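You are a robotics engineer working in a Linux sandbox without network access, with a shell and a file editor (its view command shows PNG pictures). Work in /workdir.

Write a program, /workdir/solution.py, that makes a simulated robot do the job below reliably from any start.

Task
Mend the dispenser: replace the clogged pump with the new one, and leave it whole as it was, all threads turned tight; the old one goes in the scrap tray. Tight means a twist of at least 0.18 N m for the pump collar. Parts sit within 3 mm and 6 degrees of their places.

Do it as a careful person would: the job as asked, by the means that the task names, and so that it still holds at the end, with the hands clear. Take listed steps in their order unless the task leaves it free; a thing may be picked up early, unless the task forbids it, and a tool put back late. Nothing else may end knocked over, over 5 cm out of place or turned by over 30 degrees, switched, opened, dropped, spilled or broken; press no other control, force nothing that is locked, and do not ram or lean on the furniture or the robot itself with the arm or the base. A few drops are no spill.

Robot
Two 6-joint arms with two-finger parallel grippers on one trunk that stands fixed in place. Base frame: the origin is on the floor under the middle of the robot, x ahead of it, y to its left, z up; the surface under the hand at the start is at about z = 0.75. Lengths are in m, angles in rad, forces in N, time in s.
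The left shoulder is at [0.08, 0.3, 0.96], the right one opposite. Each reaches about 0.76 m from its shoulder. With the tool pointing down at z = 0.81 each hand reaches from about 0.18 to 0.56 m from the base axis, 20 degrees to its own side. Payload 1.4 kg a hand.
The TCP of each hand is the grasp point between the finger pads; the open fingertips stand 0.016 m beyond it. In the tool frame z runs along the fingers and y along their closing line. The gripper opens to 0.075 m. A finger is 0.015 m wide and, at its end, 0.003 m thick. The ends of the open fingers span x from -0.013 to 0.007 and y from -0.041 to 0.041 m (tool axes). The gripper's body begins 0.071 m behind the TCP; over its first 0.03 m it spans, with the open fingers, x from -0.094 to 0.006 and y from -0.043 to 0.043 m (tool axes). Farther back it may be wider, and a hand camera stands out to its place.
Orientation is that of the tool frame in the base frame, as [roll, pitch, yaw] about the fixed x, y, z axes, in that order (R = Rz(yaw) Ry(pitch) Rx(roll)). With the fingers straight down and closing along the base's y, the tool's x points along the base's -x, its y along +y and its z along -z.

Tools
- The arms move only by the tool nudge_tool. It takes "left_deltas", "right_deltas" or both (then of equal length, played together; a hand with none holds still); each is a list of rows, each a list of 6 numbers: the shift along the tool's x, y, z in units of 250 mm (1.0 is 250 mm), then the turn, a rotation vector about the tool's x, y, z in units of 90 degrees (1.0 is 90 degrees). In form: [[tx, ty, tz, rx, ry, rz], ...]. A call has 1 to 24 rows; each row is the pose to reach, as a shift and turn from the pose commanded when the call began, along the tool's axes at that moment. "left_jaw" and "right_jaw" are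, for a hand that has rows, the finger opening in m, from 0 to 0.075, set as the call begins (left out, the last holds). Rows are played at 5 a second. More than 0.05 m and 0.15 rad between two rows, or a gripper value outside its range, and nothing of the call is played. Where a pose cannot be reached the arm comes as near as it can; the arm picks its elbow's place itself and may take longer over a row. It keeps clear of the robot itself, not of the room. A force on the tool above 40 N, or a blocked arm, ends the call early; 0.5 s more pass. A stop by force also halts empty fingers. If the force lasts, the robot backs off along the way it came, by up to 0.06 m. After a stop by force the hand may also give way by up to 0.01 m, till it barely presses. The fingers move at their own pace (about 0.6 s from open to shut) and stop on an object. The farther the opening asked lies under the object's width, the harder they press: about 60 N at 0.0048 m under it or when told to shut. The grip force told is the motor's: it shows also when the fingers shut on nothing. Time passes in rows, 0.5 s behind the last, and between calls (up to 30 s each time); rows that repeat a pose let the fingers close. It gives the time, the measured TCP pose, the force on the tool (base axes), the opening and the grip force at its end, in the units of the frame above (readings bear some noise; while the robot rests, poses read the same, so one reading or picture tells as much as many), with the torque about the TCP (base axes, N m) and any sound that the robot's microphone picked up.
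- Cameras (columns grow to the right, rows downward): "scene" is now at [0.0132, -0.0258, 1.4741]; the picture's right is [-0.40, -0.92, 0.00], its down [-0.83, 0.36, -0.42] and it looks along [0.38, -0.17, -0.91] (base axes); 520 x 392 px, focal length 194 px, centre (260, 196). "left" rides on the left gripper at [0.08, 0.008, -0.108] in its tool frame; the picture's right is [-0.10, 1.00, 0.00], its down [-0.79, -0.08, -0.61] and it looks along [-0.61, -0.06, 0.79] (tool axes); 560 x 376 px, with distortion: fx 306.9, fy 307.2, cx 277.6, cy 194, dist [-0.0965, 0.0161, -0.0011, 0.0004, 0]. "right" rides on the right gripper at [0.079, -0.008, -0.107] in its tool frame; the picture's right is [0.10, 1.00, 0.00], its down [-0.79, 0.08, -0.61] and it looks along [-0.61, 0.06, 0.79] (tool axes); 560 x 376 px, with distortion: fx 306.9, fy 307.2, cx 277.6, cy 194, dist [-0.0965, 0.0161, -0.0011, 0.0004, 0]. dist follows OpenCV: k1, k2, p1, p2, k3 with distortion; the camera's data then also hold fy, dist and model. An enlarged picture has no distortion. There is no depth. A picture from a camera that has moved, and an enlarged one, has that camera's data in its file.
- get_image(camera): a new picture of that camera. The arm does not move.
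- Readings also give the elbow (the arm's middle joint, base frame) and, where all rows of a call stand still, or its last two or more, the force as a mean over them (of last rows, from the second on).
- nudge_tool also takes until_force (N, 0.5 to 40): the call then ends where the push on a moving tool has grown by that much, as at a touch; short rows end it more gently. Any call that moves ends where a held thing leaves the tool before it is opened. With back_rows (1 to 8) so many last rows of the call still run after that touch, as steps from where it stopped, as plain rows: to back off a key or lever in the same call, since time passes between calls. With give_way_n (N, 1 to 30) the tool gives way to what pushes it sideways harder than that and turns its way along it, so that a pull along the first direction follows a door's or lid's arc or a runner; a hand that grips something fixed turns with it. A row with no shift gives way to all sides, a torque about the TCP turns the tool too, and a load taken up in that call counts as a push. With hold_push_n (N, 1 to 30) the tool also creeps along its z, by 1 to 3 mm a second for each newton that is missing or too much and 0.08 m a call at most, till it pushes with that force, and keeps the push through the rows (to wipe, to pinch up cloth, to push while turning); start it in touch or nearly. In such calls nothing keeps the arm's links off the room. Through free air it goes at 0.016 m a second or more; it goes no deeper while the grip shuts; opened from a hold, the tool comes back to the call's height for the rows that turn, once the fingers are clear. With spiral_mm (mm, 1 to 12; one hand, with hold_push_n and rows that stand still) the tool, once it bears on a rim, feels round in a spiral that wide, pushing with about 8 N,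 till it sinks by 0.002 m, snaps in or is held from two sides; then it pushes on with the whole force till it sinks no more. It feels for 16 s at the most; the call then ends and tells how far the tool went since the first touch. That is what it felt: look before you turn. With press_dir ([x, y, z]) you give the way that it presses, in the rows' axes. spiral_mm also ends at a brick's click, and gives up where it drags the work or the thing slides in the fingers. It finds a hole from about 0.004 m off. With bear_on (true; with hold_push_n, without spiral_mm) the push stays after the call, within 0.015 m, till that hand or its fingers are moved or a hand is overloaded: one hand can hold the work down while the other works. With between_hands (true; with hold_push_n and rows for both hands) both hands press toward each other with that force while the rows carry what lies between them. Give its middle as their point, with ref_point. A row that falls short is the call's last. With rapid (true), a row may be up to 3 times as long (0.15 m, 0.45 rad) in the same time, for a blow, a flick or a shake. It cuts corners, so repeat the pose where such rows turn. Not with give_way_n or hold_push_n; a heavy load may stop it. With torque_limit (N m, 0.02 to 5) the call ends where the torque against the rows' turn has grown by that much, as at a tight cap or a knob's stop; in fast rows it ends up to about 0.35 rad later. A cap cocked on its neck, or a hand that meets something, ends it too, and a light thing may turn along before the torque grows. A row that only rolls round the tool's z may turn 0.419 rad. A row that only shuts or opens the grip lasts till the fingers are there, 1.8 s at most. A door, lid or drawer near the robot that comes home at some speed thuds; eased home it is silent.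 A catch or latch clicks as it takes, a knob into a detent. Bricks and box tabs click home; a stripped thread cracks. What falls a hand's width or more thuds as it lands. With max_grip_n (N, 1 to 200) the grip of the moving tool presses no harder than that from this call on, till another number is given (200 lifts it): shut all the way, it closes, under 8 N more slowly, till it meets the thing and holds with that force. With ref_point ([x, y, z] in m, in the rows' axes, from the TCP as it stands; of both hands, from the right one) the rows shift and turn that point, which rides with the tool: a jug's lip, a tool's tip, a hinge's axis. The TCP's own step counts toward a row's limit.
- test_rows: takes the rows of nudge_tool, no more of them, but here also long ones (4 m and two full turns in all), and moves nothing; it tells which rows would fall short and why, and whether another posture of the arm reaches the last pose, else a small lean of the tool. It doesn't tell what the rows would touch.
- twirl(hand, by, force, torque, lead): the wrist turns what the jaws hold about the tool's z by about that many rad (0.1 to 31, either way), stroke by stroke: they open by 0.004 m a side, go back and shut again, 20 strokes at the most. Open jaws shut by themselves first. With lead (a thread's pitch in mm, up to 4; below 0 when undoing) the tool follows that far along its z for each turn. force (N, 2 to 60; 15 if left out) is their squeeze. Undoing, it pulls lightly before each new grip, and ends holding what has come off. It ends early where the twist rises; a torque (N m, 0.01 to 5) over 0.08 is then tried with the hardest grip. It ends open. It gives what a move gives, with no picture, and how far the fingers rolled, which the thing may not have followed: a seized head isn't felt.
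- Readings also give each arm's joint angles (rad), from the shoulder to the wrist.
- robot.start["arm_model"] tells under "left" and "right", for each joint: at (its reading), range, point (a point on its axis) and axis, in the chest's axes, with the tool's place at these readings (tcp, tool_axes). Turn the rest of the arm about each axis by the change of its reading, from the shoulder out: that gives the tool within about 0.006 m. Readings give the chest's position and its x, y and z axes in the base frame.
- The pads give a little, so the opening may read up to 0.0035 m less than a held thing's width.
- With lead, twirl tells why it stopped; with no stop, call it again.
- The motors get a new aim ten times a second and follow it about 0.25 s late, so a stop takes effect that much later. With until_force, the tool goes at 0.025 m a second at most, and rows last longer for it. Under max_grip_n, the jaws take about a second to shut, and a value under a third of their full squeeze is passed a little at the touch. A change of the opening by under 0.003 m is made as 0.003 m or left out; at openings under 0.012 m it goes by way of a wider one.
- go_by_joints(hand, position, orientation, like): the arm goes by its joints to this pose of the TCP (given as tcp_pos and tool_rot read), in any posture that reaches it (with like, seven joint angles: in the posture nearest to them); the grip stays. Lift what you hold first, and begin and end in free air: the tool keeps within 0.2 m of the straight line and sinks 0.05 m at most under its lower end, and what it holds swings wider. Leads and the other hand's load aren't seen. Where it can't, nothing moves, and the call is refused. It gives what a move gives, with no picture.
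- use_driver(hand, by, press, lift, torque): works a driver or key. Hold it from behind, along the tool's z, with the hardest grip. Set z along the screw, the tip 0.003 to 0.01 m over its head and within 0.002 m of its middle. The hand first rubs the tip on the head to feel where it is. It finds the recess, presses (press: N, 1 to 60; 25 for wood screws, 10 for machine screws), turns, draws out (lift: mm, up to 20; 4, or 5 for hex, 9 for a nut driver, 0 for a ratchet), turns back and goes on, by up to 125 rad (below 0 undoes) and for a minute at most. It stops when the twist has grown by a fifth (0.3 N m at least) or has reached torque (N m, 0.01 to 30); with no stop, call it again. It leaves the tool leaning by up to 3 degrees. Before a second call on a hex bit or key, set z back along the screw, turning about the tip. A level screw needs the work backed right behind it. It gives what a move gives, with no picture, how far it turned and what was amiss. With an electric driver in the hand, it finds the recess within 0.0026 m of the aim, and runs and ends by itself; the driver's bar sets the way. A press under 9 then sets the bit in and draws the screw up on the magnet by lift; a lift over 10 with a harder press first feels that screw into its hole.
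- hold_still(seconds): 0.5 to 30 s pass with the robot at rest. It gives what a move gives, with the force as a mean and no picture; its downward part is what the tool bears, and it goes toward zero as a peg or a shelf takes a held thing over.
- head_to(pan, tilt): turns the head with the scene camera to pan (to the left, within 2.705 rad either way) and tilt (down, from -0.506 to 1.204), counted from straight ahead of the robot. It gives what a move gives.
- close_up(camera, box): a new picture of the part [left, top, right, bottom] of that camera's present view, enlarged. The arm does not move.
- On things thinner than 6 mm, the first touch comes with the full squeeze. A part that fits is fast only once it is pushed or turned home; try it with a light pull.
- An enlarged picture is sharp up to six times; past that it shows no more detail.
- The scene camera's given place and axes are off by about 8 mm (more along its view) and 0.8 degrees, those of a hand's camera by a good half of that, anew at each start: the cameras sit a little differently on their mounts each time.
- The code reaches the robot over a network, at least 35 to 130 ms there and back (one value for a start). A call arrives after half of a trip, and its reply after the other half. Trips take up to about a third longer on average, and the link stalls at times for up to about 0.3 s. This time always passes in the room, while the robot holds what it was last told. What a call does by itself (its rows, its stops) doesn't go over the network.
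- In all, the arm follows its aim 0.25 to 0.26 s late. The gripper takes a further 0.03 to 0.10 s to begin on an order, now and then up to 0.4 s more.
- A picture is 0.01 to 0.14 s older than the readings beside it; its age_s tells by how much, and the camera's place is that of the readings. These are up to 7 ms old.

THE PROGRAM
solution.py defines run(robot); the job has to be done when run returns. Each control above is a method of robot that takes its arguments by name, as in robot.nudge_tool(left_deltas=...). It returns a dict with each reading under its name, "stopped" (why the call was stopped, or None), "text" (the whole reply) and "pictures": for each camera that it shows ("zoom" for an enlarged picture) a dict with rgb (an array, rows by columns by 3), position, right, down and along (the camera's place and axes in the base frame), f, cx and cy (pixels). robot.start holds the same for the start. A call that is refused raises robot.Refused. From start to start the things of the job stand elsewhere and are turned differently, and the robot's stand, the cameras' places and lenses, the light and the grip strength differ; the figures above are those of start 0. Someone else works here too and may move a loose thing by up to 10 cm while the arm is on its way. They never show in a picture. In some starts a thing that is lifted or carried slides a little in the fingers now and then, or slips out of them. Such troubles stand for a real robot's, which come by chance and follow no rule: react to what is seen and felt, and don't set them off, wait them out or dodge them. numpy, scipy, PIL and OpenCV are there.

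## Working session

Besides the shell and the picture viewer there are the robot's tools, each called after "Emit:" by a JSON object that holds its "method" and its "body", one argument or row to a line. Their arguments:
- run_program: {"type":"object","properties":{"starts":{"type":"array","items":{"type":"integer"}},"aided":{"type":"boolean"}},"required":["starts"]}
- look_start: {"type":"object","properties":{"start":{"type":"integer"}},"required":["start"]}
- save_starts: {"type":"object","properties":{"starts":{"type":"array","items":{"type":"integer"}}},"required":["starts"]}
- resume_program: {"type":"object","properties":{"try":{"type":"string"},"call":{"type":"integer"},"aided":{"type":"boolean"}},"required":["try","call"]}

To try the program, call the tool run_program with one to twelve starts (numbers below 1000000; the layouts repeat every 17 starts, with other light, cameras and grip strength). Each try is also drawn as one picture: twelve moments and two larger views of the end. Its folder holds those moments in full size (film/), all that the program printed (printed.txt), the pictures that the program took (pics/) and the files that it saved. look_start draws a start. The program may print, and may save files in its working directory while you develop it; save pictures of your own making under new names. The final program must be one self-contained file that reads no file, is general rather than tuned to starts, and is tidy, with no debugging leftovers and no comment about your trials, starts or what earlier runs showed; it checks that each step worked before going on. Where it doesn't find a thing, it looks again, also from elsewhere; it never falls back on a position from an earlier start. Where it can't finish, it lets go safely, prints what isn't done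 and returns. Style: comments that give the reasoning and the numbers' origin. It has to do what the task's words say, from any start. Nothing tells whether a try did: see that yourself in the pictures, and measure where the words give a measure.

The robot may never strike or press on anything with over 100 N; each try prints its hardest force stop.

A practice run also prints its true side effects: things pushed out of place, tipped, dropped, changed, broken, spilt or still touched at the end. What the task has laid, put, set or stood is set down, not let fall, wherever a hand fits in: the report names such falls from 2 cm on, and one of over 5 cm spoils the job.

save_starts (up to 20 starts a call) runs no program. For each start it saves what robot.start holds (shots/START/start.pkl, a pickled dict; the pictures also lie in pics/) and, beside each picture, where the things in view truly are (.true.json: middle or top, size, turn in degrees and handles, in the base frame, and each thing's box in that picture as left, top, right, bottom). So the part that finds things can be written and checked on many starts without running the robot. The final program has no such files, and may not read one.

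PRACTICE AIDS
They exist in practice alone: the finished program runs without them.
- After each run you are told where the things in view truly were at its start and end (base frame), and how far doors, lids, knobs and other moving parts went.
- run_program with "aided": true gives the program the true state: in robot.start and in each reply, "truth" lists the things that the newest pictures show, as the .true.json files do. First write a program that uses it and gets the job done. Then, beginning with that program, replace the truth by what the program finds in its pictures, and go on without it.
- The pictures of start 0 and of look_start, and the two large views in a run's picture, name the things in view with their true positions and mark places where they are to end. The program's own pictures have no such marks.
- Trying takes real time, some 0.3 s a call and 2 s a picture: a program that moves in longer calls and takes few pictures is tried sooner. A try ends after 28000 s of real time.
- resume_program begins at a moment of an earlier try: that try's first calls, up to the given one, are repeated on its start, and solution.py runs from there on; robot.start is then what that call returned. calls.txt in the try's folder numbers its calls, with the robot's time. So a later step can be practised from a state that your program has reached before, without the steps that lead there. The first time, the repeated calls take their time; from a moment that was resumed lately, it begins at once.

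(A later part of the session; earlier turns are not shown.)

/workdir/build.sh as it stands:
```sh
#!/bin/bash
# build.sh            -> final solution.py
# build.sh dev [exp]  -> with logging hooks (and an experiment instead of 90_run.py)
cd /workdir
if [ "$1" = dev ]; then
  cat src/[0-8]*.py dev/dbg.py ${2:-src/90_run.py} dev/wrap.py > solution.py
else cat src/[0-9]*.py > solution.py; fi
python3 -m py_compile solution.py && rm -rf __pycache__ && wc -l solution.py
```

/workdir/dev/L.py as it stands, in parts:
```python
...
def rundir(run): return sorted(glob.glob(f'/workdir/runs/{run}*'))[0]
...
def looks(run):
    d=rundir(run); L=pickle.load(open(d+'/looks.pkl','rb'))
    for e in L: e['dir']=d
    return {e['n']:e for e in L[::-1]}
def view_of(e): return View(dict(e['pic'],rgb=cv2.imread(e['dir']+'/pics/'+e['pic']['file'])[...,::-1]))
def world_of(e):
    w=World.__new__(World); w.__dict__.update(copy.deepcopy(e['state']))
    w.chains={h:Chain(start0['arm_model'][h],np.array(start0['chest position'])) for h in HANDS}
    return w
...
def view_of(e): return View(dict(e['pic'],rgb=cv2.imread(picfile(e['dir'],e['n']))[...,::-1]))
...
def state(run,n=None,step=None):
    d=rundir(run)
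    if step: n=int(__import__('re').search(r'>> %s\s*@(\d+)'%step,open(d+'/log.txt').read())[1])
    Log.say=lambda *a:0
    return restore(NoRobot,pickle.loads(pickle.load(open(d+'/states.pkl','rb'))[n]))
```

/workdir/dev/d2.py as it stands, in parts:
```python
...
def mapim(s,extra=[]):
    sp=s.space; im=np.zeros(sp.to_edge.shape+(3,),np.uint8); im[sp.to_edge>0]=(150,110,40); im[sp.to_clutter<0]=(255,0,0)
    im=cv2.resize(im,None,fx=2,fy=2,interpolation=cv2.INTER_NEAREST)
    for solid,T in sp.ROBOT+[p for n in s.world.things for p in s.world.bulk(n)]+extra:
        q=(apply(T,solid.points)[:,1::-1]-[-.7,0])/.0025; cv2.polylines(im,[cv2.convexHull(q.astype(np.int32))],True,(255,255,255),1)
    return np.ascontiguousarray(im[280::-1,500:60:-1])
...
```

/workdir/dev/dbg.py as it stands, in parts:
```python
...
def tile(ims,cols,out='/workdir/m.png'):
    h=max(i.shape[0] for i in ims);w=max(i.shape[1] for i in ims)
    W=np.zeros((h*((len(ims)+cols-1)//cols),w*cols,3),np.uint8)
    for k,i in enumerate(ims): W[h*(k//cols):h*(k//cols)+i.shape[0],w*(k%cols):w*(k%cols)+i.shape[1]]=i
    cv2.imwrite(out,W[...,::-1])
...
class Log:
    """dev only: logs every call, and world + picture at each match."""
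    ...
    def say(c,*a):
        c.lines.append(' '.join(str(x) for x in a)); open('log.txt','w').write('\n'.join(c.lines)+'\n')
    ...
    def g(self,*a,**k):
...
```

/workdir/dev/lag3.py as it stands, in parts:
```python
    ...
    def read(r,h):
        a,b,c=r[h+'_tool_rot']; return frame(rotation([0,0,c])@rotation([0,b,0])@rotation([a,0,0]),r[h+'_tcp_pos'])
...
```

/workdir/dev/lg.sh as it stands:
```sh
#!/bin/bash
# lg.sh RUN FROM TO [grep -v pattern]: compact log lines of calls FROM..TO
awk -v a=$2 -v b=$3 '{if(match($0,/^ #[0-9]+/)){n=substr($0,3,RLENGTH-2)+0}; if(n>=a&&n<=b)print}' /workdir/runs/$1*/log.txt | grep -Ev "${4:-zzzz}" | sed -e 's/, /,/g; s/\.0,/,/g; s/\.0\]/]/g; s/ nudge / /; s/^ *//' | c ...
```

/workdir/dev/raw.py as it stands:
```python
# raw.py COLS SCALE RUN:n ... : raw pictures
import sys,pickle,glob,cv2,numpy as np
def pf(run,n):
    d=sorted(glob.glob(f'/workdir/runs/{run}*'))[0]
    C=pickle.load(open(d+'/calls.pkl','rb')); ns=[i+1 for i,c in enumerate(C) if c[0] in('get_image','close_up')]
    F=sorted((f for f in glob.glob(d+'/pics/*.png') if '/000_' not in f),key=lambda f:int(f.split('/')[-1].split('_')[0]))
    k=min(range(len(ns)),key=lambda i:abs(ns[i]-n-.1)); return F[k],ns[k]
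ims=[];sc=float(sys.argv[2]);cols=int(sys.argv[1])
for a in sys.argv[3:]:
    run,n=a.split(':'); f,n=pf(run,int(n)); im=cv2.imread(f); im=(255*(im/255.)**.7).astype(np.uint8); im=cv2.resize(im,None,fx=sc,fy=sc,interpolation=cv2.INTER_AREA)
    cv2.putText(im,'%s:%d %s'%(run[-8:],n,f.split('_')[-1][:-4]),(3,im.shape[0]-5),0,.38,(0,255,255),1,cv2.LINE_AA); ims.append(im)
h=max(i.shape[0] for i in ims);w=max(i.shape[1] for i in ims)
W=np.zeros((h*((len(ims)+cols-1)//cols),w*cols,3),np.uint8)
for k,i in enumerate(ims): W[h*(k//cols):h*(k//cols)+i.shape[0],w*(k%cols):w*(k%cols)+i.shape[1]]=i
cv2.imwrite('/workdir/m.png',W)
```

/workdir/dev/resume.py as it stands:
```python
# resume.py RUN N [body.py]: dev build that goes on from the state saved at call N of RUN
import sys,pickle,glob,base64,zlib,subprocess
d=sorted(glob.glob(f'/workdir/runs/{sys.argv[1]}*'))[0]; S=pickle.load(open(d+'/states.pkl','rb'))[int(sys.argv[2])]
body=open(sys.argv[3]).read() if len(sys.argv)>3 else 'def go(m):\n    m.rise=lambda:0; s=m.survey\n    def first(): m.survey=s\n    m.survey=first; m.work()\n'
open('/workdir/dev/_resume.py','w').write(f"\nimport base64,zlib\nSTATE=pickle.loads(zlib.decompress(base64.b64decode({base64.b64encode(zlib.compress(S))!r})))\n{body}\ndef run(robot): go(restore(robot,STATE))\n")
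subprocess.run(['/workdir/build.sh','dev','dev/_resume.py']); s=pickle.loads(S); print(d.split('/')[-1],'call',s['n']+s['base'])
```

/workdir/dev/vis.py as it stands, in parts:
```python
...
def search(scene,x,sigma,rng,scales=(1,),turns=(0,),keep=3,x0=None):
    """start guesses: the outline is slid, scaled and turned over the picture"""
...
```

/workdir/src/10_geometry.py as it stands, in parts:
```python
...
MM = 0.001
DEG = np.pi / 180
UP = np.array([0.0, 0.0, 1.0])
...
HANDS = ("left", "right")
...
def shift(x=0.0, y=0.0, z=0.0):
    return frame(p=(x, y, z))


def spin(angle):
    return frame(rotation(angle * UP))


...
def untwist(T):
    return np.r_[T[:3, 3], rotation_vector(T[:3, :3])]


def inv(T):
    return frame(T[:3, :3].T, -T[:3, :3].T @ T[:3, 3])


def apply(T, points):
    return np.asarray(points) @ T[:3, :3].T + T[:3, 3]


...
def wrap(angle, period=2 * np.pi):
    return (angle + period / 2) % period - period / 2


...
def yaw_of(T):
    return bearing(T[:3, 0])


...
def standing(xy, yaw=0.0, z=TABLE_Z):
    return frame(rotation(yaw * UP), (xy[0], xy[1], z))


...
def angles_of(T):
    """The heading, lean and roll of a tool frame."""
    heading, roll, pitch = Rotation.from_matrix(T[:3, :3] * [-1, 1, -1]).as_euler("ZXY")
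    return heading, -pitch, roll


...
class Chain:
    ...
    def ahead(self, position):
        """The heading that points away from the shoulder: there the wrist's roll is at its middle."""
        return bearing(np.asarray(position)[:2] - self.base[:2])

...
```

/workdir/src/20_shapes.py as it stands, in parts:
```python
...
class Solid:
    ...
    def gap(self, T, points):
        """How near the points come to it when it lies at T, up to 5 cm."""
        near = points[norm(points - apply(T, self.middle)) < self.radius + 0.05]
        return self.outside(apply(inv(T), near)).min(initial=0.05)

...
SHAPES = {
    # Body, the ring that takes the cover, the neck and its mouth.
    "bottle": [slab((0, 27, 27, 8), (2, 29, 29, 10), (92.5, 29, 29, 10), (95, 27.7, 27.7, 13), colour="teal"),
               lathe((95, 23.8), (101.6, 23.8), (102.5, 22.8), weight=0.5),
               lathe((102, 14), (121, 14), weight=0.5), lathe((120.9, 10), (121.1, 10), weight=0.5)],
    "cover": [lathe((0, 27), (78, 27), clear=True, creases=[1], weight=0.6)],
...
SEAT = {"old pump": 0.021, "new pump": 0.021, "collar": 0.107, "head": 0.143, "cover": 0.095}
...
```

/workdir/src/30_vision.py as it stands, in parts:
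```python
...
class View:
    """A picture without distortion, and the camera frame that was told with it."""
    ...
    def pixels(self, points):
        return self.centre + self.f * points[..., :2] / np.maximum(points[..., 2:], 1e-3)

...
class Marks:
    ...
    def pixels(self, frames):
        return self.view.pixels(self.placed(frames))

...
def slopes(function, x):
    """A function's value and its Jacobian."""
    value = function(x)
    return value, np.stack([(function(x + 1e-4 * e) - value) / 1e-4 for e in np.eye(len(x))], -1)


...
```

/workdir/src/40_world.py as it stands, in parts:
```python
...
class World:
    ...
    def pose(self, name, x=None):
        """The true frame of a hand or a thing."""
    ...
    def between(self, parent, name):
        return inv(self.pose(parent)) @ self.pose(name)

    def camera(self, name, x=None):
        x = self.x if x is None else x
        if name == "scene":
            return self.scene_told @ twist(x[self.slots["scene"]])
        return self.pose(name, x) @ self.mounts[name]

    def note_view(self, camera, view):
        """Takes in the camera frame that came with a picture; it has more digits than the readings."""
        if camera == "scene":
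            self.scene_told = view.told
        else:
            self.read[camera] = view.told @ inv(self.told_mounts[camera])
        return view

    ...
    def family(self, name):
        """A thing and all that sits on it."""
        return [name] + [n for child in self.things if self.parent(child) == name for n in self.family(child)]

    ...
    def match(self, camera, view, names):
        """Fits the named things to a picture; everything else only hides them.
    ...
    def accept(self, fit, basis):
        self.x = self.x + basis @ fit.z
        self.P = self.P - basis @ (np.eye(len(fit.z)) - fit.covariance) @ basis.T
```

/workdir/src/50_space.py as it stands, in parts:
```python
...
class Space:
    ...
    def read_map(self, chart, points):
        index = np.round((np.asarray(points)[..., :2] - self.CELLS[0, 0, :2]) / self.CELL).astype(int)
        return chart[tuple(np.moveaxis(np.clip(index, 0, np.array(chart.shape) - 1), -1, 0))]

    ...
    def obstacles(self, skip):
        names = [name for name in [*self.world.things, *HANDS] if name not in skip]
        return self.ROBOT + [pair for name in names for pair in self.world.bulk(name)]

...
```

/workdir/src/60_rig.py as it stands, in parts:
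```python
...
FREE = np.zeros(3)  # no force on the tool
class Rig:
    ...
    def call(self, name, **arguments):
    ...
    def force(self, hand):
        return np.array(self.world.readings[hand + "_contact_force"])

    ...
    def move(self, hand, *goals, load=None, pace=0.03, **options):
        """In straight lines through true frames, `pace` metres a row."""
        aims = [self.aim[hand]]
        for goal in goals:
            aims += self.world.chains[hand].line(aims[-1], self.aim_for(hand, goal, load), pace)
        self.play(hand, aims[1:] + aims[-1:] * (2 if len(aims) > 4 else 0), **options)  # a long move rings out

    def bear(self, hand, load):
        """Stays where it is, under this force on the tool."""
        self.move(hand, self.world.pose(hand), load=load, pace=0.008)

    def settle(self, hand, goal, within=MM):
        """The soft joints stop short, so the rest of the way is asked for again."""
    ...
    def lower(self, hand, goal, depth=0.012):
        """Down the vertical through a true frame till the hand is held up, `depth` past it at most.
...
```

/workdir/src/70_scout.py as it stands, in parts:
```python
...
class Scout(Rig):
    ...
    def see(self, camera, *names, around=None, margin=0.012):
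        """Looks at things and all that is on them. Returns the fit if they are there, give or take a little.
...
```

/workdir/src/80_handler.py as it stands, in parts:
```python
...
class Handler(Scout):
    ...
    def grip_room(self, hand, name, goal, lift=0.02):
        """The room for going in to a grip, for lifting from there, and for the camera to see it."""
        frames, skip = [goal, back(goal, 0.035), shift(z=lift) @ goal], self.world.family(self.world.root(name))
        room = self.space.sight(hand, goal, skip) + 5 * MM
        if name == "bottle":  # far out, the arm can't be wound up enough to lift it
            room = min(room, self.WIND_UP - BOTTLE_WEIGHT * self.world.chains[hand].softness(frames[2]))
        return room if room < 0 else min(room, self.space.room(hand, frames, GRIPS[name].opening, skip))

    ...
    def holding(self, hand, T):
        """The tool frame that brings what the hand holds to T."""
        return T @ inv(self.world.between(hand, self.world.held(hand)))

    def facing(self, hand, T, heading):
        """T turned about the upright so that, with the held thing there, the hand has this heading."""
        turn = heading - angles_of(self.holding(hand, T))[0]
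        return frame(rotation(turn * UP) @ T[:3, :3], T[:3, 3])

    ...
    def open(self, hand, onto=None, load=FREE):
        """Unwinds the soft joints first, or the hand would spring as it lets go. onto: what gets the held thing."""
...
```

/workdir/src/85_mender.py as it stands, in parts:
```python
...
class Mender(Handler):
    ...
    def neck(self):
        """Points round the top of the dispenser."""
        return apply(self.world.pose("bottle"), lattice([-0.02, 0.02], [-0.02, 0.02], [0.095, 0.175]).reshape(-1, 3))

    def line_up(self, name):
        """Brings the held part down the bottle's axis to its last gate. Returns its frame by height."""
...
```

View /workdir/m.png

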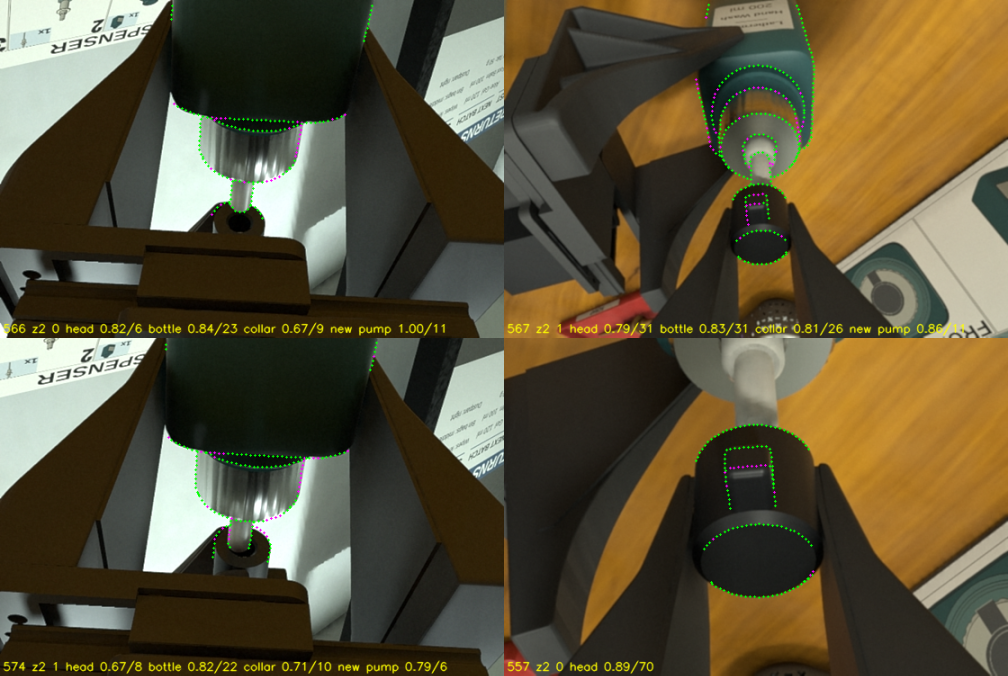

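```bash
cd /workdir/dev; cat > ins.py <<'EOF'
import re,glob,sys
for part in sys.argv[2:]:
  for d in sorted(glob.glob('/workdir/runs/'+sys.argv[1]+'*')):
    L=open(d+'/log.txt').read()
    for m in re.finditer(r'>> line_up %s @(\d+)(.*?)(?=left_jaw|>> withdraw)'%part,L,re.S):
        rows=[]
        for l in m[2].split('\n'):
            k=re.search(r'#(\d+) t\d+ nudge l (\d+)x(\[.*?\]).*? p (\[.*?\]) F (\[.*?\])',l)
            if k: rows.append((int(k[2]),eval(k[3]),eval(k[4]),eval(k[5])))
            elif 'look' in l: rows.append(None)
        last=max(i for i,r in enumerate(rows) if r is None); after=rows[last+1:]
        wr=[r for r in after if abs(r[1][5])>6]; pre=[r for r in rows[:last] if r]
        print(part,d.split('/')[-1][:16],m[1],'stall %.0f F%.0f'%(pre[-1][2][2],pre[-1][3][2]),'wr',len(wr),[round(r[2][2]) for r in wr[-2:]],'end',[(round(r[2][2]),round(r[3][2])) for r in after[len(wr):]][:3]) if wr or part!='head' and 0 else print('.',end='')
  print()
EOF
python3 ins.py '02[0-6]' head collar 'new pump' cover
```

```text
.head 021_start0 529 stall 922 F6 wr 3 [916, 912] end []
head 021_start2 519 stall 926 F5 wr 3 [912, 911] end [(912, 3)]
.head 021_start7 579 stall 912 F6 wr 7 [912, 911] end [(912, 4)]
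.Traceback (most recent call last):
  File "/workdir/dev/ins.py", line 11, in <module>
    last=max(i for i,r in enumerate(rows) if r is None); after=rows[last+1:]
ValueError: max() iterable argument is empty
```

```bash
cd /workdir/dev; sed -i 's/        last=max/        if None not in rows: continue\n        last=max/' ins.py; python3 ins.py '02[2-6]' head collar 'new pump' cover;  grep SEATED ../runs/02[36]*/log.txt | grep "head" | sed 's/.*runs.//; s/log.txt:SEATED head//' | cut -c1-70
```

```text
......head 023_start10 547 stall 926 F6 wr 3 [914, 911] end [(912, 1)]
....head 023_start912345 548 stall 927 F6 wr 4 [915, 912] end [(913, 1)]
023_start10/ [ 0.21  0.24 -0.87 -0.59  0.54  0.  ]
023_start10/ [ 0.67  0.04  0.64 -0.22  0.34 -1.59]
023_start15/ [ 0.24  0.7  -0.15  0.13 -0.19  0.  ]
023_start15/ [ 0.05  0.02  0.03 -0.01 -0.01 -0.9 ]
023_start16/ [-0.71 -0.71 -1.1   0.23  0.29 -0.  ]
023_start16/ [ 0.03  0.01  0.   -0.   -0.01 -1.21]
023_start250017/ [ 0.94 -0.5   0.72  0.06  0.18 -0.33]
023_start777001/ [-0.72  0.19  0.45  0.04 -0.15 -0.4 ]
023_start912345/ [-1.04  0.45 -0.18 -0.16 -0.01 -0.  ]
023_start912345/ [ 0.03  0.02  0.01 -0.   -0.02 -0.43]
026_start100003/ [ 0.43  0.4  -0.24 -0.34  0.01  0.  ]
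026_start100003/ [-0.47  0.63  0.25  0.22  0.03 -0.06]
026_start11/ [ 0.04  0.25 -0.23  0.01  0.   -0.  ]
026_start11/ [-0.01  1.06  0.63  0.01 -0.27 -0.21]
026_start13/ [-0.52  0.34  0.54 -0.31  0.24 -0.82]
026_start14/ [-0.32  0.01  0.37  0.02  0.05 -0.52]
026_start480121/ [-0.5  -0.29  0.42  0.09 -0.2  -1.26]
026_start52/ [-0.79  2.44 -0.52  0.12  0.21 -0.  ]
026_start52/ [-0.03  0.15  0.09  0.29 -0.   -0.78]
026_start53/ [ 0.21 -0.6   1.27  0.41  0.45  0.53]
026_start54/ [ 0.57 -0.13 -0.51  0.1  -0.08  0.  ]
026_start54/ [-0.24 -0.46  0.46 -0.31 -0.12 -0.43]
026_start55/ [ 0.12  0.52 -0.08  0.14  0.11 -0.9 ]
026_start56/ [ 0.56  2.53 -1.38  0.32 -0.28  0.  ]
026_start56/ [ 0.02  0.03  0.03 -0.   -0.   -1.4 ]Traceback (most recent call last):
  File "/workdir/dev/ins.py", line 4, in <module>
    L=open(d+'/log.txt').read()
      ~~~~^^^^^^^^^^^^^^
FileNotFoundError: [Errno 2] No such file or directory: '/workdir/runs/024_start11/log.txt'
```

```bash
cd /workdir/dev; python3 ins.py '026' head collar 'new pump' cover; python3 ins.py '02[123]' collar 'new pump' cover; cat > ins2.py <<'EOF'
# head-vs-bottle estimate and its doubt at the last look before lowering and the look after
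from L import *
import re
for run in sys.argv[1:]:
    d=rundir(run); T=open(d+'/log.txt').read(); E=looks(run)
    for m in re.finditer(r'>> line_up head @(\d+)',T):
        ns=[n for n in sorted(E) if n>int(m[1]) and 'head' in E[n]['names'] and 'bottle' in E[n]['names']][:5]
        if len(ns)<5 or ns[-1]>int(m[1])+40: continue
        s=run+' '+m[1]
        for n in ns[3:5]:
            e=dict(E[n]); w=world_of(e); v=view_of(e); f,b=w.match(e['camera'],v,e['names']); w.accept(f,b)
            val,J=slopes(lambda x:untwist(inv(w.pose('bottle',x))@w.pose('head',x)@spin(-yaw_of(w.between('bottle','head')))),w.x)
            s+=' | %s sd %s'%((val*[1e3,1e3,1e3,57,57,0])[:5].round(1),(np.sqrt(np.diag(J@w.P@J.T))*[1e3,1e3,1e3,57,57,0])[:5].round(1))
        print(s,'dh %.0f'%(wrap(angles_of(w.pose('left'))[0]-angles_of(w.pose('right'))[0])/DEG))
EOF
python3 ins2.py 026_start11 026_start56 026_start13 026_start14 026_start52 026_start53 026_start55 023_start10 023_start912345
```

```text
head 026_start100003 552 stall 926 F7 wr 3 [913, 911] end [(912, 3)]
head 026_start11 555 stall 926 F7 wr 12 [926, 925] end []
head 026_start11 673 stall 925 F5 wr 12 [925, 925] end []
head 026_start11 769 stall 926 F8 wr 12 [926, 926] end []
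....head 026_start52 616 stall 926 F7 wr 3 [912, 911] end [(912, 3)]
head 026_start53 562 stall 926 F8 wr 4 [913, 911] end [(912, 4)]
..head 026_start56 526 stall 926 F6 wr 12 [926, 926] end []
head 026_start56 591 stall 925 F6 wr 10 [912, 910] end [(912, 3)]

.......collar 026_start54 356 stall 889 F5 wr 4 [882, 882] end []
collar 026_start55 381 stall 893 F6 wr 2 [894, 888] end [(886, 0)]
collar 026_start56 348 stall 894 F6 wr 2 [890, 886] end [(886, 2)]

..........
..cover 026_start13 626 stall 922 F6 wr 2 [916, 914] end [(913, 17), (914, 2)]
....cover 026_start54 652 stall 923 F6 wr 2 [918, 915] end [(914, 17), (912, 22), (914, 6)]
..
.collar 021_start2 343 stall 893 F4 wr 1 [887] end [(886, 2)]
..collar 021_start8 355 stall 892 F6 wr 1 [885] end [(885, 1)]
collar 022_start34 362 stall 894 F3 wr 3 [891, 886] end [(886, 1)]
.collar 022_start38 347 stall 892 F3 wr 2 [890, 884] end [(884, 2)]
collar 022_start39 354 stall 893 F6 wr 2 [890, 885] end [(885, 0)]
...collar 023_start13 342 stall 890 F6 wr 1 [886] end [(885, 0)]
..collar 023_start250017 353 stall 894 F4 wr 3 [894, 887] end [(887, 2)]
...
.............................
..............
026_start11 555 | [  0.9  -1.3 164.8  -0.1  -0.2] sd [0.6 0.3 0.7 0.4 0.8] | [ -1.1   0.9 156.3  -0.    0.1] sd [0.4 0.8 0.8 0.4 1.1] dh -92
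026_start11 673 | [  0.6  -0.9 163.8  -0.1  -0.1] sd [0.6 0.3 0.7 0.4 0.8] | [ -0.4   0.3 155.4   0.1  -0.1] sd [0.5 0.8 0.8 0.5 1.1] dh -78
026_start11 769 | [  1.   -1.7 165.3   0.1  -0.5] sd [0.6 0.3 0.7 0.4 0.8] | [ -1.4  -1.4 156.5   0.1   0.1] sd [0.4 0.9 0.8 0.5 1.1] dh -90
026_start11 837 | [ -0.3  -1.1 165.2   0.1  -0. ] sd [0.7 0.3 0.8 0.5 1.1] | [  0.6  -0.5 142.6   0.3  -0.4] sd [0.4 1.2 1.2 0.6 1.1] dh -89
026_start56 526 | [ -1.3  -0.3 164.5  -0.    0.2] sd [0.3 0.7 0.7 0.9 0.4] | [  0.1  -0.  155.8  -0.5  -0.3] sd [0.9 0.5 0.8 1.1 0.5] dh -89
026_start56 591 | [  0.8   0.4 163.7   0.2  -0. ] sd [0.4 0.7 0.7 0.9 0.9] | [ -0.5   0.7 155.4   0.2  -0.1] sd [0.9 0.5 0.8 1.2 0.9] dh -87
026_start13 542 | [ -1.1   0.3 162.9   0.    0.3] sd [0.3 0.6 0.7 0.8 0.4] | [  0.3  -0.4 143.5  -0.6  -0.2] sd [0.9 0.3 0.9 0.9 0.5] dh -79
026_start14 593 | [ -0.9   0.2 164.4  -0.2   0.2] sd [0.3 0.6 0.6 0.8 0.4] | [  0.5  -0.  143.   -0.2  -0.2] sd [0.8 0.3 0.8 0.8 0.4] dh -91
026_start52 616 | [ -0.2  -0.4 164.3   0.1  -0.1] sd [0.5 0.4 0.6 0.5 0.7] | [  0.2  -0.3 156.7  -0.2  -0. ] sd [0.7 0.4 0.7 0.6 0.9] dh -35
026_start53 562 | [  1.9  -0.1 164.    0.    0. ] sd [0.4 0.6 0.7 0.7 0.5] | [  0.2  -0.6 156.9   0.2  -0.3] sd [0.7 0.9 0.8 1.  0.7] dh 30
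026_start55 568 | [ -0.4  -0.4 163.8   0.1  -0.2] sd [0.5 0.4 0.7 0.6 0.9] | [  0.6  -0.2 142.4  -0.1  -0. ] sd [1.2 0.4 1.2 0.7 1.1] dh -29
023_start10 547 | [  0.3   1.  163.1   0.4  -0.2] sd [0.6 0.5 0.7 0.6 0.7] | [ -0.1   0.3 156.2  -0.2  -0.1] sd [0.9 0.6 0.8 0.7 0.9] dh -36
023_start912345 548 | [  0.7   1.1 163.6  -0.1   0.4] sd [0.7 0.3 0.7 0.5 1. ] | [ -0.3  -1.2 157.2   0.   -0.1] sd [0.5 0.9 0.8 0.6 1.2] dh -83
```

```bash
cd /workdir; cat > /tmp/b.py <<'EOF'
def go(m):
    w=m.world; name='head'
    at=m.line_up(name); z=SEAT[name]
    above=lambda: w.between('bottle',name)[2,3]-z
    m.lower('left',m.holding('left',at(z)))
    tipp=apply(w.pose('bottle'),[[0,0,.157]])
    for c in HANDS:
        lens=m.lenses[c]; p=lens.pixels(apply(inv(w.camera(c)),tipp))[0]
        m.call('close_up',camera=c,box=[int(p[0]-47),int(p[1]-31),int(p[0]+47),int(p[1]+32)])
    Log.say('above',above())
    m.bear('left',2*UP)
    d=list(-w.read['left'][2,:3])
    r=m.call('nudge_tool',left_deltas=[[0]*6]*3,hold_push_n=10,spiral_mm=3,press_dir=d)
    Log.say('above',above(),r['text'][-700:])
    r=m.call('nudge_tool',left_deltas=[[0]*6]*3)
    Log.say('above',above())
    m.see('right',name,'bottle',around=m.neck());Log.say('above',above())
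EOF
python3 dev/resume.py 026_start11 555 /tmp/b.py
```

```text
2188 solution.py
026_start11 call 555
```

Emit:
{"method": "resume_program", "body": {
  "try": "026_start11",
  "call": 555
}}

```text
start 11: the program ran to its end; ended at 812 s after 28 calls; force stops 0; side effects: disp bottle is still touched; disp head is still touched; picture: runs/027_start11/film.png
truly, at the start (base frame, m): hand wash dispenser middle [0.531, 0.244, 0.81], turned -48.0 degrees; pump head middle [0.528, 0.241, 0.904], turned -48.0 degrees; pump collar middle [0.531, 0.244, 0.867], turned -48.0 degrees; dust cover middle [0.531, 0.244, 0.884], turned -48.0 degrees; clogged pump middle [0.531, 0.244, 0.839], turned -48.0 degrees; disp scrap top [0.415, -0.298, 0.754], turned -118.0 degrees; scrap tray middle [0.415, -0.298, 0.759], turned -118.0 degrees; green spares tray middle [0.5, 0.4, 0.793], turned -96.0 degrees; crumpled wet wipe middle [0.644, -0.176, 0.762], its own corners [[0.578, -0.137, 0.778], [0.61, -0.213, 0.753], [0.68, -0.23, 0.77], [0.669, -0.133, 0.753]], 54% lying open; fresh wet wipe middle [0.69, -0.291, 0.76], its own corners [[0.614, -0.272, 0.76], [0.615, -0.31, 0.76], [0.765, -0.31, 0.76], [0.764, -0.272, 0.76]], 65% lying open; pack of wet wipes middle [0.69, -0.292, 0.759]; leaflet middle [0.701, 0.131, 0.883], turned -93.0 degrees; plastic basket middle [0.723, -0.243, 0.788], turned -90.0 degrees; dish cloth middle [0.593, -0.592, 0.751], its own corners [[0.498, -0.493, 0.751], [0.493, -0.681, 0.751], [0.681, -0.688, 0.751], [0.687, -0.5, 0.751]], 100% lying open; folded wet wipe middle [0.758, -0.17, 0.755], its own corners [[0.725, -0.132, 0.753], [0.724, -0.132, 0.753], [0.725, -0.133, 0.754], [0.726, -0.132, 0.754]], 27%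 lying open
truly, at the end (base frame, m): hand wash dispenser middle [0.379, 0.148, 0.81], turned -144.0 degrees; new pump middle [0.38, 0.147, 0.839], turned -138.0 degrees; pump head middle [0.377, 0.151, 0.904], turned -144.0 degrees; pump collar middle [0.379, 0.148, 0.867], turned -145.0 degrees; dust cover middle [0.383, 0.425, 0.789], turned -123.0 degrees; clogged pump middle [0.411, -0.299, 0.764], turned 160.0 degrees; green spares tray middle [0.499, 0.401, 0.793], turned -96.0 degrees; leaflet middle [0.701, 0.131, 0.883], turned -93.0 degrees; crumpled wet wipe middle [0.644, -0.176, 0.762], its own corners [[0.578, -0.137, 0.778], [0.61, -0.213, 0.753], [0.68, -0.23, 0.77], [0.669, -0.133, 0.753]], 54% lying open; scrap tray middle [0.415, -0.298, 0.759], turned -118.0 degrees
```

```bash
cd /workdir/dev; tail -28 ../runs/027_start11/log.txt | cut -c1-420 | grep -v "^left_\|^right_\|^chest"; python3 raw.py 2 .9 027_start11:23 027_start11:24;  ls ../runs/027_start11/pics | tail
```

```text
 #18 t789 nudge l 2x[2.2, -0.4, 3.6, 0.2, 0.2, -0.1]  p [370.6, 146.3, 919.8] F [1.0, 0.5, 1.4] Mz 0.01 w 21.3 g 21 
 #19 t790 nudge l 2x[1.7, -1.0, 3.7, 0.2, 0.3, 0.1]  p [370.4, 146.2, 914.9] F [0.1, -0.9, -0.5] Mz 0.05 w 21.3 g 21 
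 #20 t791 nudge l 2x[1.7, -0.7, 3.7, -0.0, 0.2, 0.0]  p [369.8, 145.5, 912.4] F [-1.4, 0.3, 2.2] Mz -0.01 w 21.3 g 21 
 #21 t792 nudge l 2x[1.9, 0.2, 3.7, 0.1, 0.2, -0.0]  p [370.1, 145.9, 912.2] F [1.3, -1.0, 5.7] Mz 0.01 w 21.3 g 21 
 #22 t793 nudge l 2x[1.8, -0.3, 3.7, -0.0, 0.2, -0.0]  p [369.7, 145.1, 912.1] F [4.1, -0.8, 6.9] Mz 0.01 w 21.3 g 21 
above -0.0005179359333793154
 #25 t794 nudge l 1x[-3.1, -0.8, -6.4, 0.2, -0.9, 0.1]  p [370.1, 146.0, 912.3] F [-0.7, 0.5, 2.3] Mz 0.02 w 21.3 g 21 
 #26 t811 nudge l 3x[0, 0, 0, 0, 0, 0] {'hold_push_n': 10, 'spiral_mm': 3, 'press_dir': [0.257, -0.031, 0.966]} p [369.7, 146.1, 911.7] F [0.6, -0.4, 10.1] Mz 0.01 w 21.3 g 21 the left tool went since the first touch: [-0.0001, 0.0001, 0.0002]
above -0.0008606039360522233 s: [0.475, 0.225, 0.0, 1.84, 0.773, 1.482, -0.456]
left joints allow a turn about the tool's z of: [1.571, -2.618]
the left tool went since the first touch: [-0.0001, 0.0001, 0.0002]
head pan, tilt: [0.0, 1.1]
 #27 t812 nudge l 3x[0, 0, 0, 0, 0, 0]  p [369.7, 146.1, 911.5] F [0.3, -0.3, 9.6] Mz 0.01 w 21.3 g 22 
above -0.0010606039262258393
 #28 look right x1.7 z2 1 head 1.00/20 bottle 0.79/20 collar 0.73/11 new pump 0.00/0
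above -0.0003797676866710009
611_zoom.json
611_zoom.png
612_zoom.json
612_zoom.png
623_zoom.json
623_zoom.png
624_zoom.json
624_zoom.png
629_zoom.json
629_zoom.png
```

```bash
cd /workdir; cat > /tmp/b.py <<'EOF'
def go(m):
    w=m.world; name='head'
    at=m.line_up(name); z=SEAT[name]
    above=lambda: w.between('bottle',name)[2,3]-z
    def shots():
        tipp=apply(w.pose('bottle'),[[0,0,.159]])
        for c in HANDS:
            lens=m.lenses[c]; p=lens.pixels(apply(inv(w.camera(c)),tipp))[0]
            v=w.note_view(c,View(m.call('close_up',camera=c,box=[int(p[0]-62),int(p[1]-42),int(p[0]+62),int(p[1]+42)])['pictures']['zoom']))
            w.match(c,v,w.family('bottle')+['head'])
    def inpump(): return (inv(w.pose('bottle'))@w.pose('head'))[:3,3]*1e3
    for dx,dy in [(0,0),(1,0),(-1,0),(0,1),(0,-1),(2,0),(-2,0),(0,2),(0,-2),(0,0),(1,1),(-1,-1),(1,-1),(-1,1)]:
        off=w.pose('bottle')[:3,:3]@[dx*MM,dy*MM,0]
        G=lambda zz: m.holding('left',shift(*off)@at(zz))
        m.move('left',G(.166),load=FREE,pace=.008)
        for _ in range(2):
            for c in('right','left'): m.see(c,name,'bottle',around=m.neck(),margin=.015)
            m.settle('left',G(.162),.4*MM)
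        a=inpump(); n0=Log.n; shots()
        m.lower('left',G(.150),depth=0)
        b=inpump(); n1=Log.n
        if above()>.01: shots()
        Log.say('TRIAL',(dx,dy),n0,a,n1,b,'caught' if above()>.01 else 'in',m.force('left'))
        m.move('left',G(w.between('bottle',name)[2,3]+.004),load=-4*UP,pace=.008)
EOF
python3 dev/resume.py 026_start11 555 /tmp/b.py
```

```text
2195 solution.py
026_start11 call 555
```

Emit:
{"method": "resume_program", "body": {
  "try": "026_start11",
  "call": 555
}}

```text
start 11: the program ran to its end; ended at 991 s after 294 calls; force stops 0; side effects: disp bottle is still touched; disp head is still touched; picture: runs/028_start11/film.png
truly, at the start (base frame, m): hand wash dispenser middle [0.531, 0.244, 0.81], turned -48.0 degrees; pump head middle [0.528, 0.241, 0.904], turned -48.0 degrees; pump collar middle [0.531, 0.244, 0.867], turned -48.0 degrees; dust cover middle [0.531, 0.244, 0.884], turned -48.0 degrees; clogged pump middle [0.531, 0.244, 0.839], turned -48.0 degrees; disp scrap top [0.415, -0.298, 0.754], turned -118.0 degrees; scrap tray middle [0.415, -0.298, 0.759], turned -118.0 degrees; green spares tray middle [0.5, 0.4, 0.793], turned -96.0 degrees; crumpled wet wipe middle [0.644, -0.176, 0.762], its own corners [[0.578, -0.137, 0.778], [0.61, -0.213, 0.753], [0.68, -0.23, 0.77], [0.669, -0.133, 0.753]], 54% lying open; fresh wet wipe middle [0.69, -0.291, 0.76], its own corners [[0.614, -0.272, 0.76], [0.615, -0.31, 0.76], [0.765, -0.31, 0.76], [0.764, -0.272, 0.76]], 65% lying open; pack of wet wipes middle [0.69, -0.292, 0.759]; leaflet middle [0.701, 0.131, 0.883], turned -93.0 degrees; plastic basket middle [0.723, -0.243, 0.788], turned -90.0 degrees; dish cloth middle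 [0.593, -0.592, 0.751], its own corners [[0.498, -0.493, 0.751], [0.493, -0.681, 0.751], [0.681, -0.688, 0.751], [0.687, -0.5, 0.751]], 100% lying open; folded wet wipe middle [0.758, -0.17, 0.755], its own corners [[0.725, -0.132, 0.753], [0.724, -0.132, 0.753], [0.725, -0.133, 0.754], [0.726, -0.132, 0.754]], 27% lying open
truly, at the end (base frame, m): hand wash dispenser middle [0.38, 0.148, 0.81], turned -144.0 degrees; new pump middle [0.38, 0.147, 0.839], turned -138.0 degrees; pump head middle [0.377, 0.149, 0.913], turned -126.0 degrees; pump collar middle [0.38, 0.148, 0.867], turned -145.0 degrees; dust cover middle [0.383, 0.425, 0.789], turned -123.0 degrees; green spares tray middle [0.499, 0.401, 0.793], turned -96.0 degrees; leaflet middle [0.701, 0.131, 0.883], turned -93.0 degrees; crumpled wet wipe middle [0.644, -0.176, 0.762], its own corners [[0.578, -0.137, 0.778], [0.61, -0.213, 0.753], [0.68, -0.23, 0.77], [0.669, -0.133, 0.753]], 54% lying open; scrap tray middle [0.415, -0.298, 0.759], turned -118.0 degrees
```

```bash
cd /workdir; grep -E "TRIAL|Error|Trouble" runs/028*/log.txt
```

```text
TRIAL (0, 0) 29 [ -0.42  -0.23 161.39] 35 [  0.9   0.7 148.2] in [-1.3 -0.4 -0.2]
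TRIAL (1, 0) 46 [  1.    -0.14 161.33] 52 [  0.9  -0.2 147.8] in [ 2.  -1.6  0.1]
TRIAL (-1, 0) 66 [ -1.49  -0.41 160.57] 72 [ -0.57   0.26 157.16] caught [-2.1  1.2  5.2]
TRIAL (0, 1) 86 [ -0.13   1.3  162.31] 93 [  0.23   0.42 146.4 ] in [-0.1 -0.1 -1.1]
TRIAL (0, -1) 106 [  0.2   -0.93 162.26] 112 [ -0.54   0.05 156.77] caught [ 2.  -1.3 10.5]
TRIAL (2, 0) 128 [  1.35   0.25 160.9 ] 134 [  3.06   1.22 157.27] caught [ 1.6 -1.7  6. ]
TRIAL (-2, 0) 149 [ -2.15  -0.27 161.98] 155 [ -1.75   0.47 157.14] caught [-1.5  0.4  7. ]
TRIAL (0, 2) 167 [  0.11   1.79 162.52] 173 [  0.42   2.66 157.21] caught [ 1.1 -0.9  6.2]
TRIAL (0, -2) 189 [  0.85  -1.18 162.9 ] 195 [ -0.76  -1.93 156.79] caught [-1.   0.2  5. ]
TRIAL (0, 0) 211 [  0.51  -0.14 161.8 ] 217 [  0.53   0.42 147.85] in [ 0.3 -0.3  0.6]
TRIAL (1, 1) 231 [  0.95   1.25 161.95] 236 [  0.73   1.09 147.41] in [-0.1  0.   1.5]
TRIAL (-1, -1) 250 [ -2.13  -1.72 158.73] 254 [ -1.21  -1.35 157.52] caught [ 0.3 -0.1  3.6]
TRIAL (1, -1) 266 [  0.94  -1.32 161.59] 272 [  1.29  -0.65 149.61] in [ 1.4  0.1 -0.2]
TRIAL (-1, 1) 286 [ -0.73   1.68 162.  ] 293 [  0.48  -0.11 146.95] in [-0.6  0.   1.3]
```

```bash
cd /workdir/dev; f() { ./lg.sh $1 $2 $3 | cut -c1-${4:-135} | awk '!/look/ || !s[$1]++'; echo; }; f 026_start14 31 56 170; f 026_start51 100 112
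```

```text
#31 t54 l 1x[1.4,-0.5,-1.2,0.3,0.4,-0]  p [428.7,213.4,825.3] F [0.6,-0.3,0.3] Mz -0.01 w 74.9 g 0 
#32 t57 l 1x[0,0,0,0,0,0] {'max_grip_n': 40,'left_jaw': 0.0} p [427.3,213.6,823.7] F [-0.2,-0.3,0.4] Mz -0.03 w 56.9 g 34 
#33 t59 l 9x[-52,4.8,-8.8,-0.7,-6.2,1.4]  p [426.6,213.6,843.3] F [0.4,-0.1,-4.5] Mz 0.0 w 56.9 g 34 
#34 look left x1.0 z2 0 bottle 0.84/44 old pump 0.50/0 collar 0.67/5 head 0.00/0 cover 0.97/8
>> set_down left @34 t59
#35 t61 l 9x[39.5,-68.5,-54.6,27.9,1.2,16.5]  p [402.2,194.2,860.6] F [1.7,-0.1,-0.5] Mz 0.06 w 49.9 g 34 stopped in row 4 (left hand): the held thing left the tool; the 
>> withdraw  @35 t61
!! TROUBLE the left hand was stopped: stopped in row 4 (left hand): the held thing left the tool; the commanded pose is now the measured one [('take_off',1759),('steady',
#36 t62 l 1x[0,-0,-0,0,0,0]  p [402.2,194,860.4] F [-1.9,0.1,0.9] Mz 0.03 w 49.9 g 34 
#37 t63 l 1x[0,0,0,0,0,0] {'left_jaw': 0.075} p [402,193.9,860.5] F [-0.2,0.5,-0.6] Mz -0.03 w 74.9 g 0 
#38 t65 l 7x[-0.1,-0.3,-40.6,0.1,0,-0.1]  p [376.3,215.9,880.4] F [1.2,-0.2,-1.1] Mz 0.0 w 74.9 g 0 
#39 t66 l 3x[-54.6,3.3,-28.7,-0.2,-0,0]  p [375.1,216.3,938.5] F [-0.3,-0.6,-1.3] Mz 0.06 w 74.9 g 0 
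#40 t72 l 19x[58.4,85.6,-224,-46.5,34.4,-52.9]  p [260.5,419.4,997.8] F [-0.6,-0.2,-0.9] Mz -0.04 w 74.9 g 0 
#41 t72 r 1x[-0.8,1,-1.3,-0.2,-0.1,0]  p [259.6,-420.5,998.4] F [-1.2,0.7,0] Mz -0.01 w 74.9 g 0 
>> survey  @41 t72
#42 t73 l 1x[0,0,-0,-0,0,0]  p [260.5,419.5,997.8] F [-0.2,0,-0.9] Mz 0.02 w 74.9 g 0 
#43 t74 r 1x[-0,-0,-0,0,0,-0]  p [259.6,-420.5,998.4] F [-1.1,0.7,-1] Mz 0.0 w 74.9 g 0 
#44 t75 head_ l  {'pan': 0,'tilt': 1.1} p [260.6,419.5,997.9] F [-0.8,-0.9,-0.4] Mz 0.0 w 74.9 g 0 
#47 look scene x4.5 z2 1 scrap 0.78/67
#48 look scene x4.5 z2 0 spares 0.74/43 new pump 0.80/36
#49 t81 r 16x[46.4,310.4,-76.8,-44.4,-0,-95.2] {'right_jaw': 0.075} p [351.4,-115.1,1049.5] F [-1.6,-1.7,-0.7] Mz -0.04 w 74.9 g 0 
>> locate right bottle @50 t81
#52 look right x2.8 z2 1 bottle 0.43/8 old pump 0.91/4 collar 0.86/16 head 0.52/6 cover 0.81/20
= bottle est [416.9,180.6,750] yaw 54 tilt 0.0
#53 t96 l 1x[0.1,-0,-0,0,0,0]  p [260.3,420.2,998.6] F [0,-0.8,-0.9] Mz 0.01 w 74.9 g 0 
#54 t100 r 16x[312.1,5.1,-92.8,45.1,1,93.2]  p [260.2,-417.8,1003.1] F [0.3,-0.6,-0.1] Mz 0.02 w 74.9 g 0 
= bottle est [416.9,180.6,750] yaw 54 tilt 0.0
= spares est [426.2,361.9,750] yaw 100 tilt 0.0
= scrap est [332.6,-273.7,750] yaw 61 tilt 0.0
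>> take_off cover @54 t100
>> steady  @54 t100
>> carry_bottle  @54 t100
#55 t110 l 20x[61.2,-202.9,85.8,37.6,-19.2,54.1] {'left_jaw': 0.075} p [338.4,237.1,896.7] F [0.3,-0.4,-0.3] Mz 0.01 w 74.9 g 0 
#56 look left x1.2 z2 0 bottle 0.66/32 old pump 1.00/7 collar 0.76/9 head 0.91/18 cover 0.67/16

#100 look left x2.0 z2 1 bottle 0.82/42 old pump 0.00/0 collar 0.89/41 head 0.86/64
#101 t176 l 2x[-0.4,0.2,16.8,-0.4,0.4,0]  p [360.9,85,943.2] F [1.3,0,1.6] Mz 0.01 w 40.6 g 0 
#102 look left x2.9 z2 0 bottle 0.80/24 old pump 0.33/0 collar 0.82/47 head 0.88/101
#103 t178 l 1x[0.1,1.4,2.5,0.2,-0.1,0.2]  p [361.2,85.9,940.5] F [2.5,-2.3,0.4] Mz -0.01 w 40.6 g 0 
#104 t179 l 6x[-0.7,-0.2,28,0,-0.2,0.1]  p [365.9,85.2,913.1] F [-0.1,-1.3,0.7] Mz -0.04 w 40.6 g 0 
#105 look left x2.9 z2 2 bottle 0.60/10 old pump 0.44/1 collar 0.80/43 head 0.88/112
#106 t183 l 1x[0,0,0,0,0,0] {'max_grip_n': 25,'left_jaw': 0.0} p [365.5,85.7,909.7] F [-1.3,0.2,0.1] Mz 0.0 w 21.2 g 21 
#107 t184 l 2x[-2.6,-2.2,-8.8,1,-1.3,-0.2]  p [365.8,84.6,915.2] F [0.5,-0.1,-0.5] Mz 0.04 w 21.2 g 21 
#108 t184 l 2x[-4.8,-2.4,-6.8,0.8,-1.3,-0.1]  p [365.9,84.5,921.6] F [0.1,0.2,-0.7] Mz 0.04 w 21.2 g 22 
#109 t186 l 3x[2.9,3.7,-15.8,-1.6,2.4,0.2]  p [363.8,86.9,937.9] F [-1.9,1.8,-1.7] Mz -0.01 w 21.2 g 21 
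#110 look left x2.8 z2 1 head 0.86/72
= head est [365.3,86.4,921.5] yaw -63 tilt 0.6
>> park left @110 t186
>> withdraw  @110 t186
!! TROUBLE there is no room to put the head down [('park',1797),('best',911)]
#111 t209 l 3x[-1.4,0.5,-16.5,-0.1,0.4,-0.1]  p [363.1,86,955.7] F [-1,1.5,-0.7] Mz 0.0 w 21.2 g 21 
#112 look left x2.8 z2 0 head 0.84/71
```

```bash
cd /workdir/dev; sed -n '/^def mapim/,/^if __name/p' d2.py | head -n -1 >> L.py; cat > t51.py <<'EOF'
from L import *
m=state('026_start51',110); w=m.world; sp=m.space
for xy in([.28,.2],[.3,.24],[.27,.38],[.45,.32],[.46,.36],[.44,.4]):
    r=[]
    for off in np.arange(-80,81,40)*DEG:
        T=m.facing('left',standing(xy),w.chains['left'].ahead(xy)+off); g=m.holding('left',T)
        r.append(round(m.grip_room('left','head',g,.06)*1e3))
    print(xy,sp.read_map(sp.to_edge,xy),sp.read_map(sp.to_clutter,xy),round(1e3*sp.gap(SHAPES['head'][0].skin+[*xy,.75],sp.obstacles(['left','head']))),r,g[2,3],np.array(angles_of(g))/DEG)
print(w.between('left','head'))
tile([mapim(m)],1)
EOF
python3 t51.py
```

```text
[0.28, 0.2] 0.09002685546875 0.257080078125 25 [-3, -3, -3, -3, -3] 0.7667178532955622 [55.59 12.25 -0.33]
[0.3, 0.24] 0.1099853515625 0.244873046875 25 [-3, -3, -3, -3, -3] 0.7667178532955622 [65.99 12.25 -0.33]
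[0.27, 0.38] 0.0 0.32568359375 25 [-3, -5, -6, -3, -3] 0.7667178532955622 [100.87  12.25  -0.33]
[0.45, 0.32] 0.04998779296875 0.1549072265625 25 [-3, -3, -3, -3, -4] 0.7667178532955622 [82.95 12.25 -0.33]
[0.46, 0.36] 0.01000213623046875 0.1827392578125 25 [-3, -3, -3, -3, -3] 0.7667178532955622 [88.54 12.25 -0.33]
[0.44, 0.4] 0.0 0.2266845703125 25 [-3, -3, -3, -3, -3] 0.7667178532955622 [94.75 12.25 -0.33]
[[-0.57 -0.8  -0.21  0.  ]
 [-0.81  0.58 -0.01 -0.  ]
 [ 0.13  0.17 -0.98  0.02]
 [ 0.    0.    0.    1.  ]]
```

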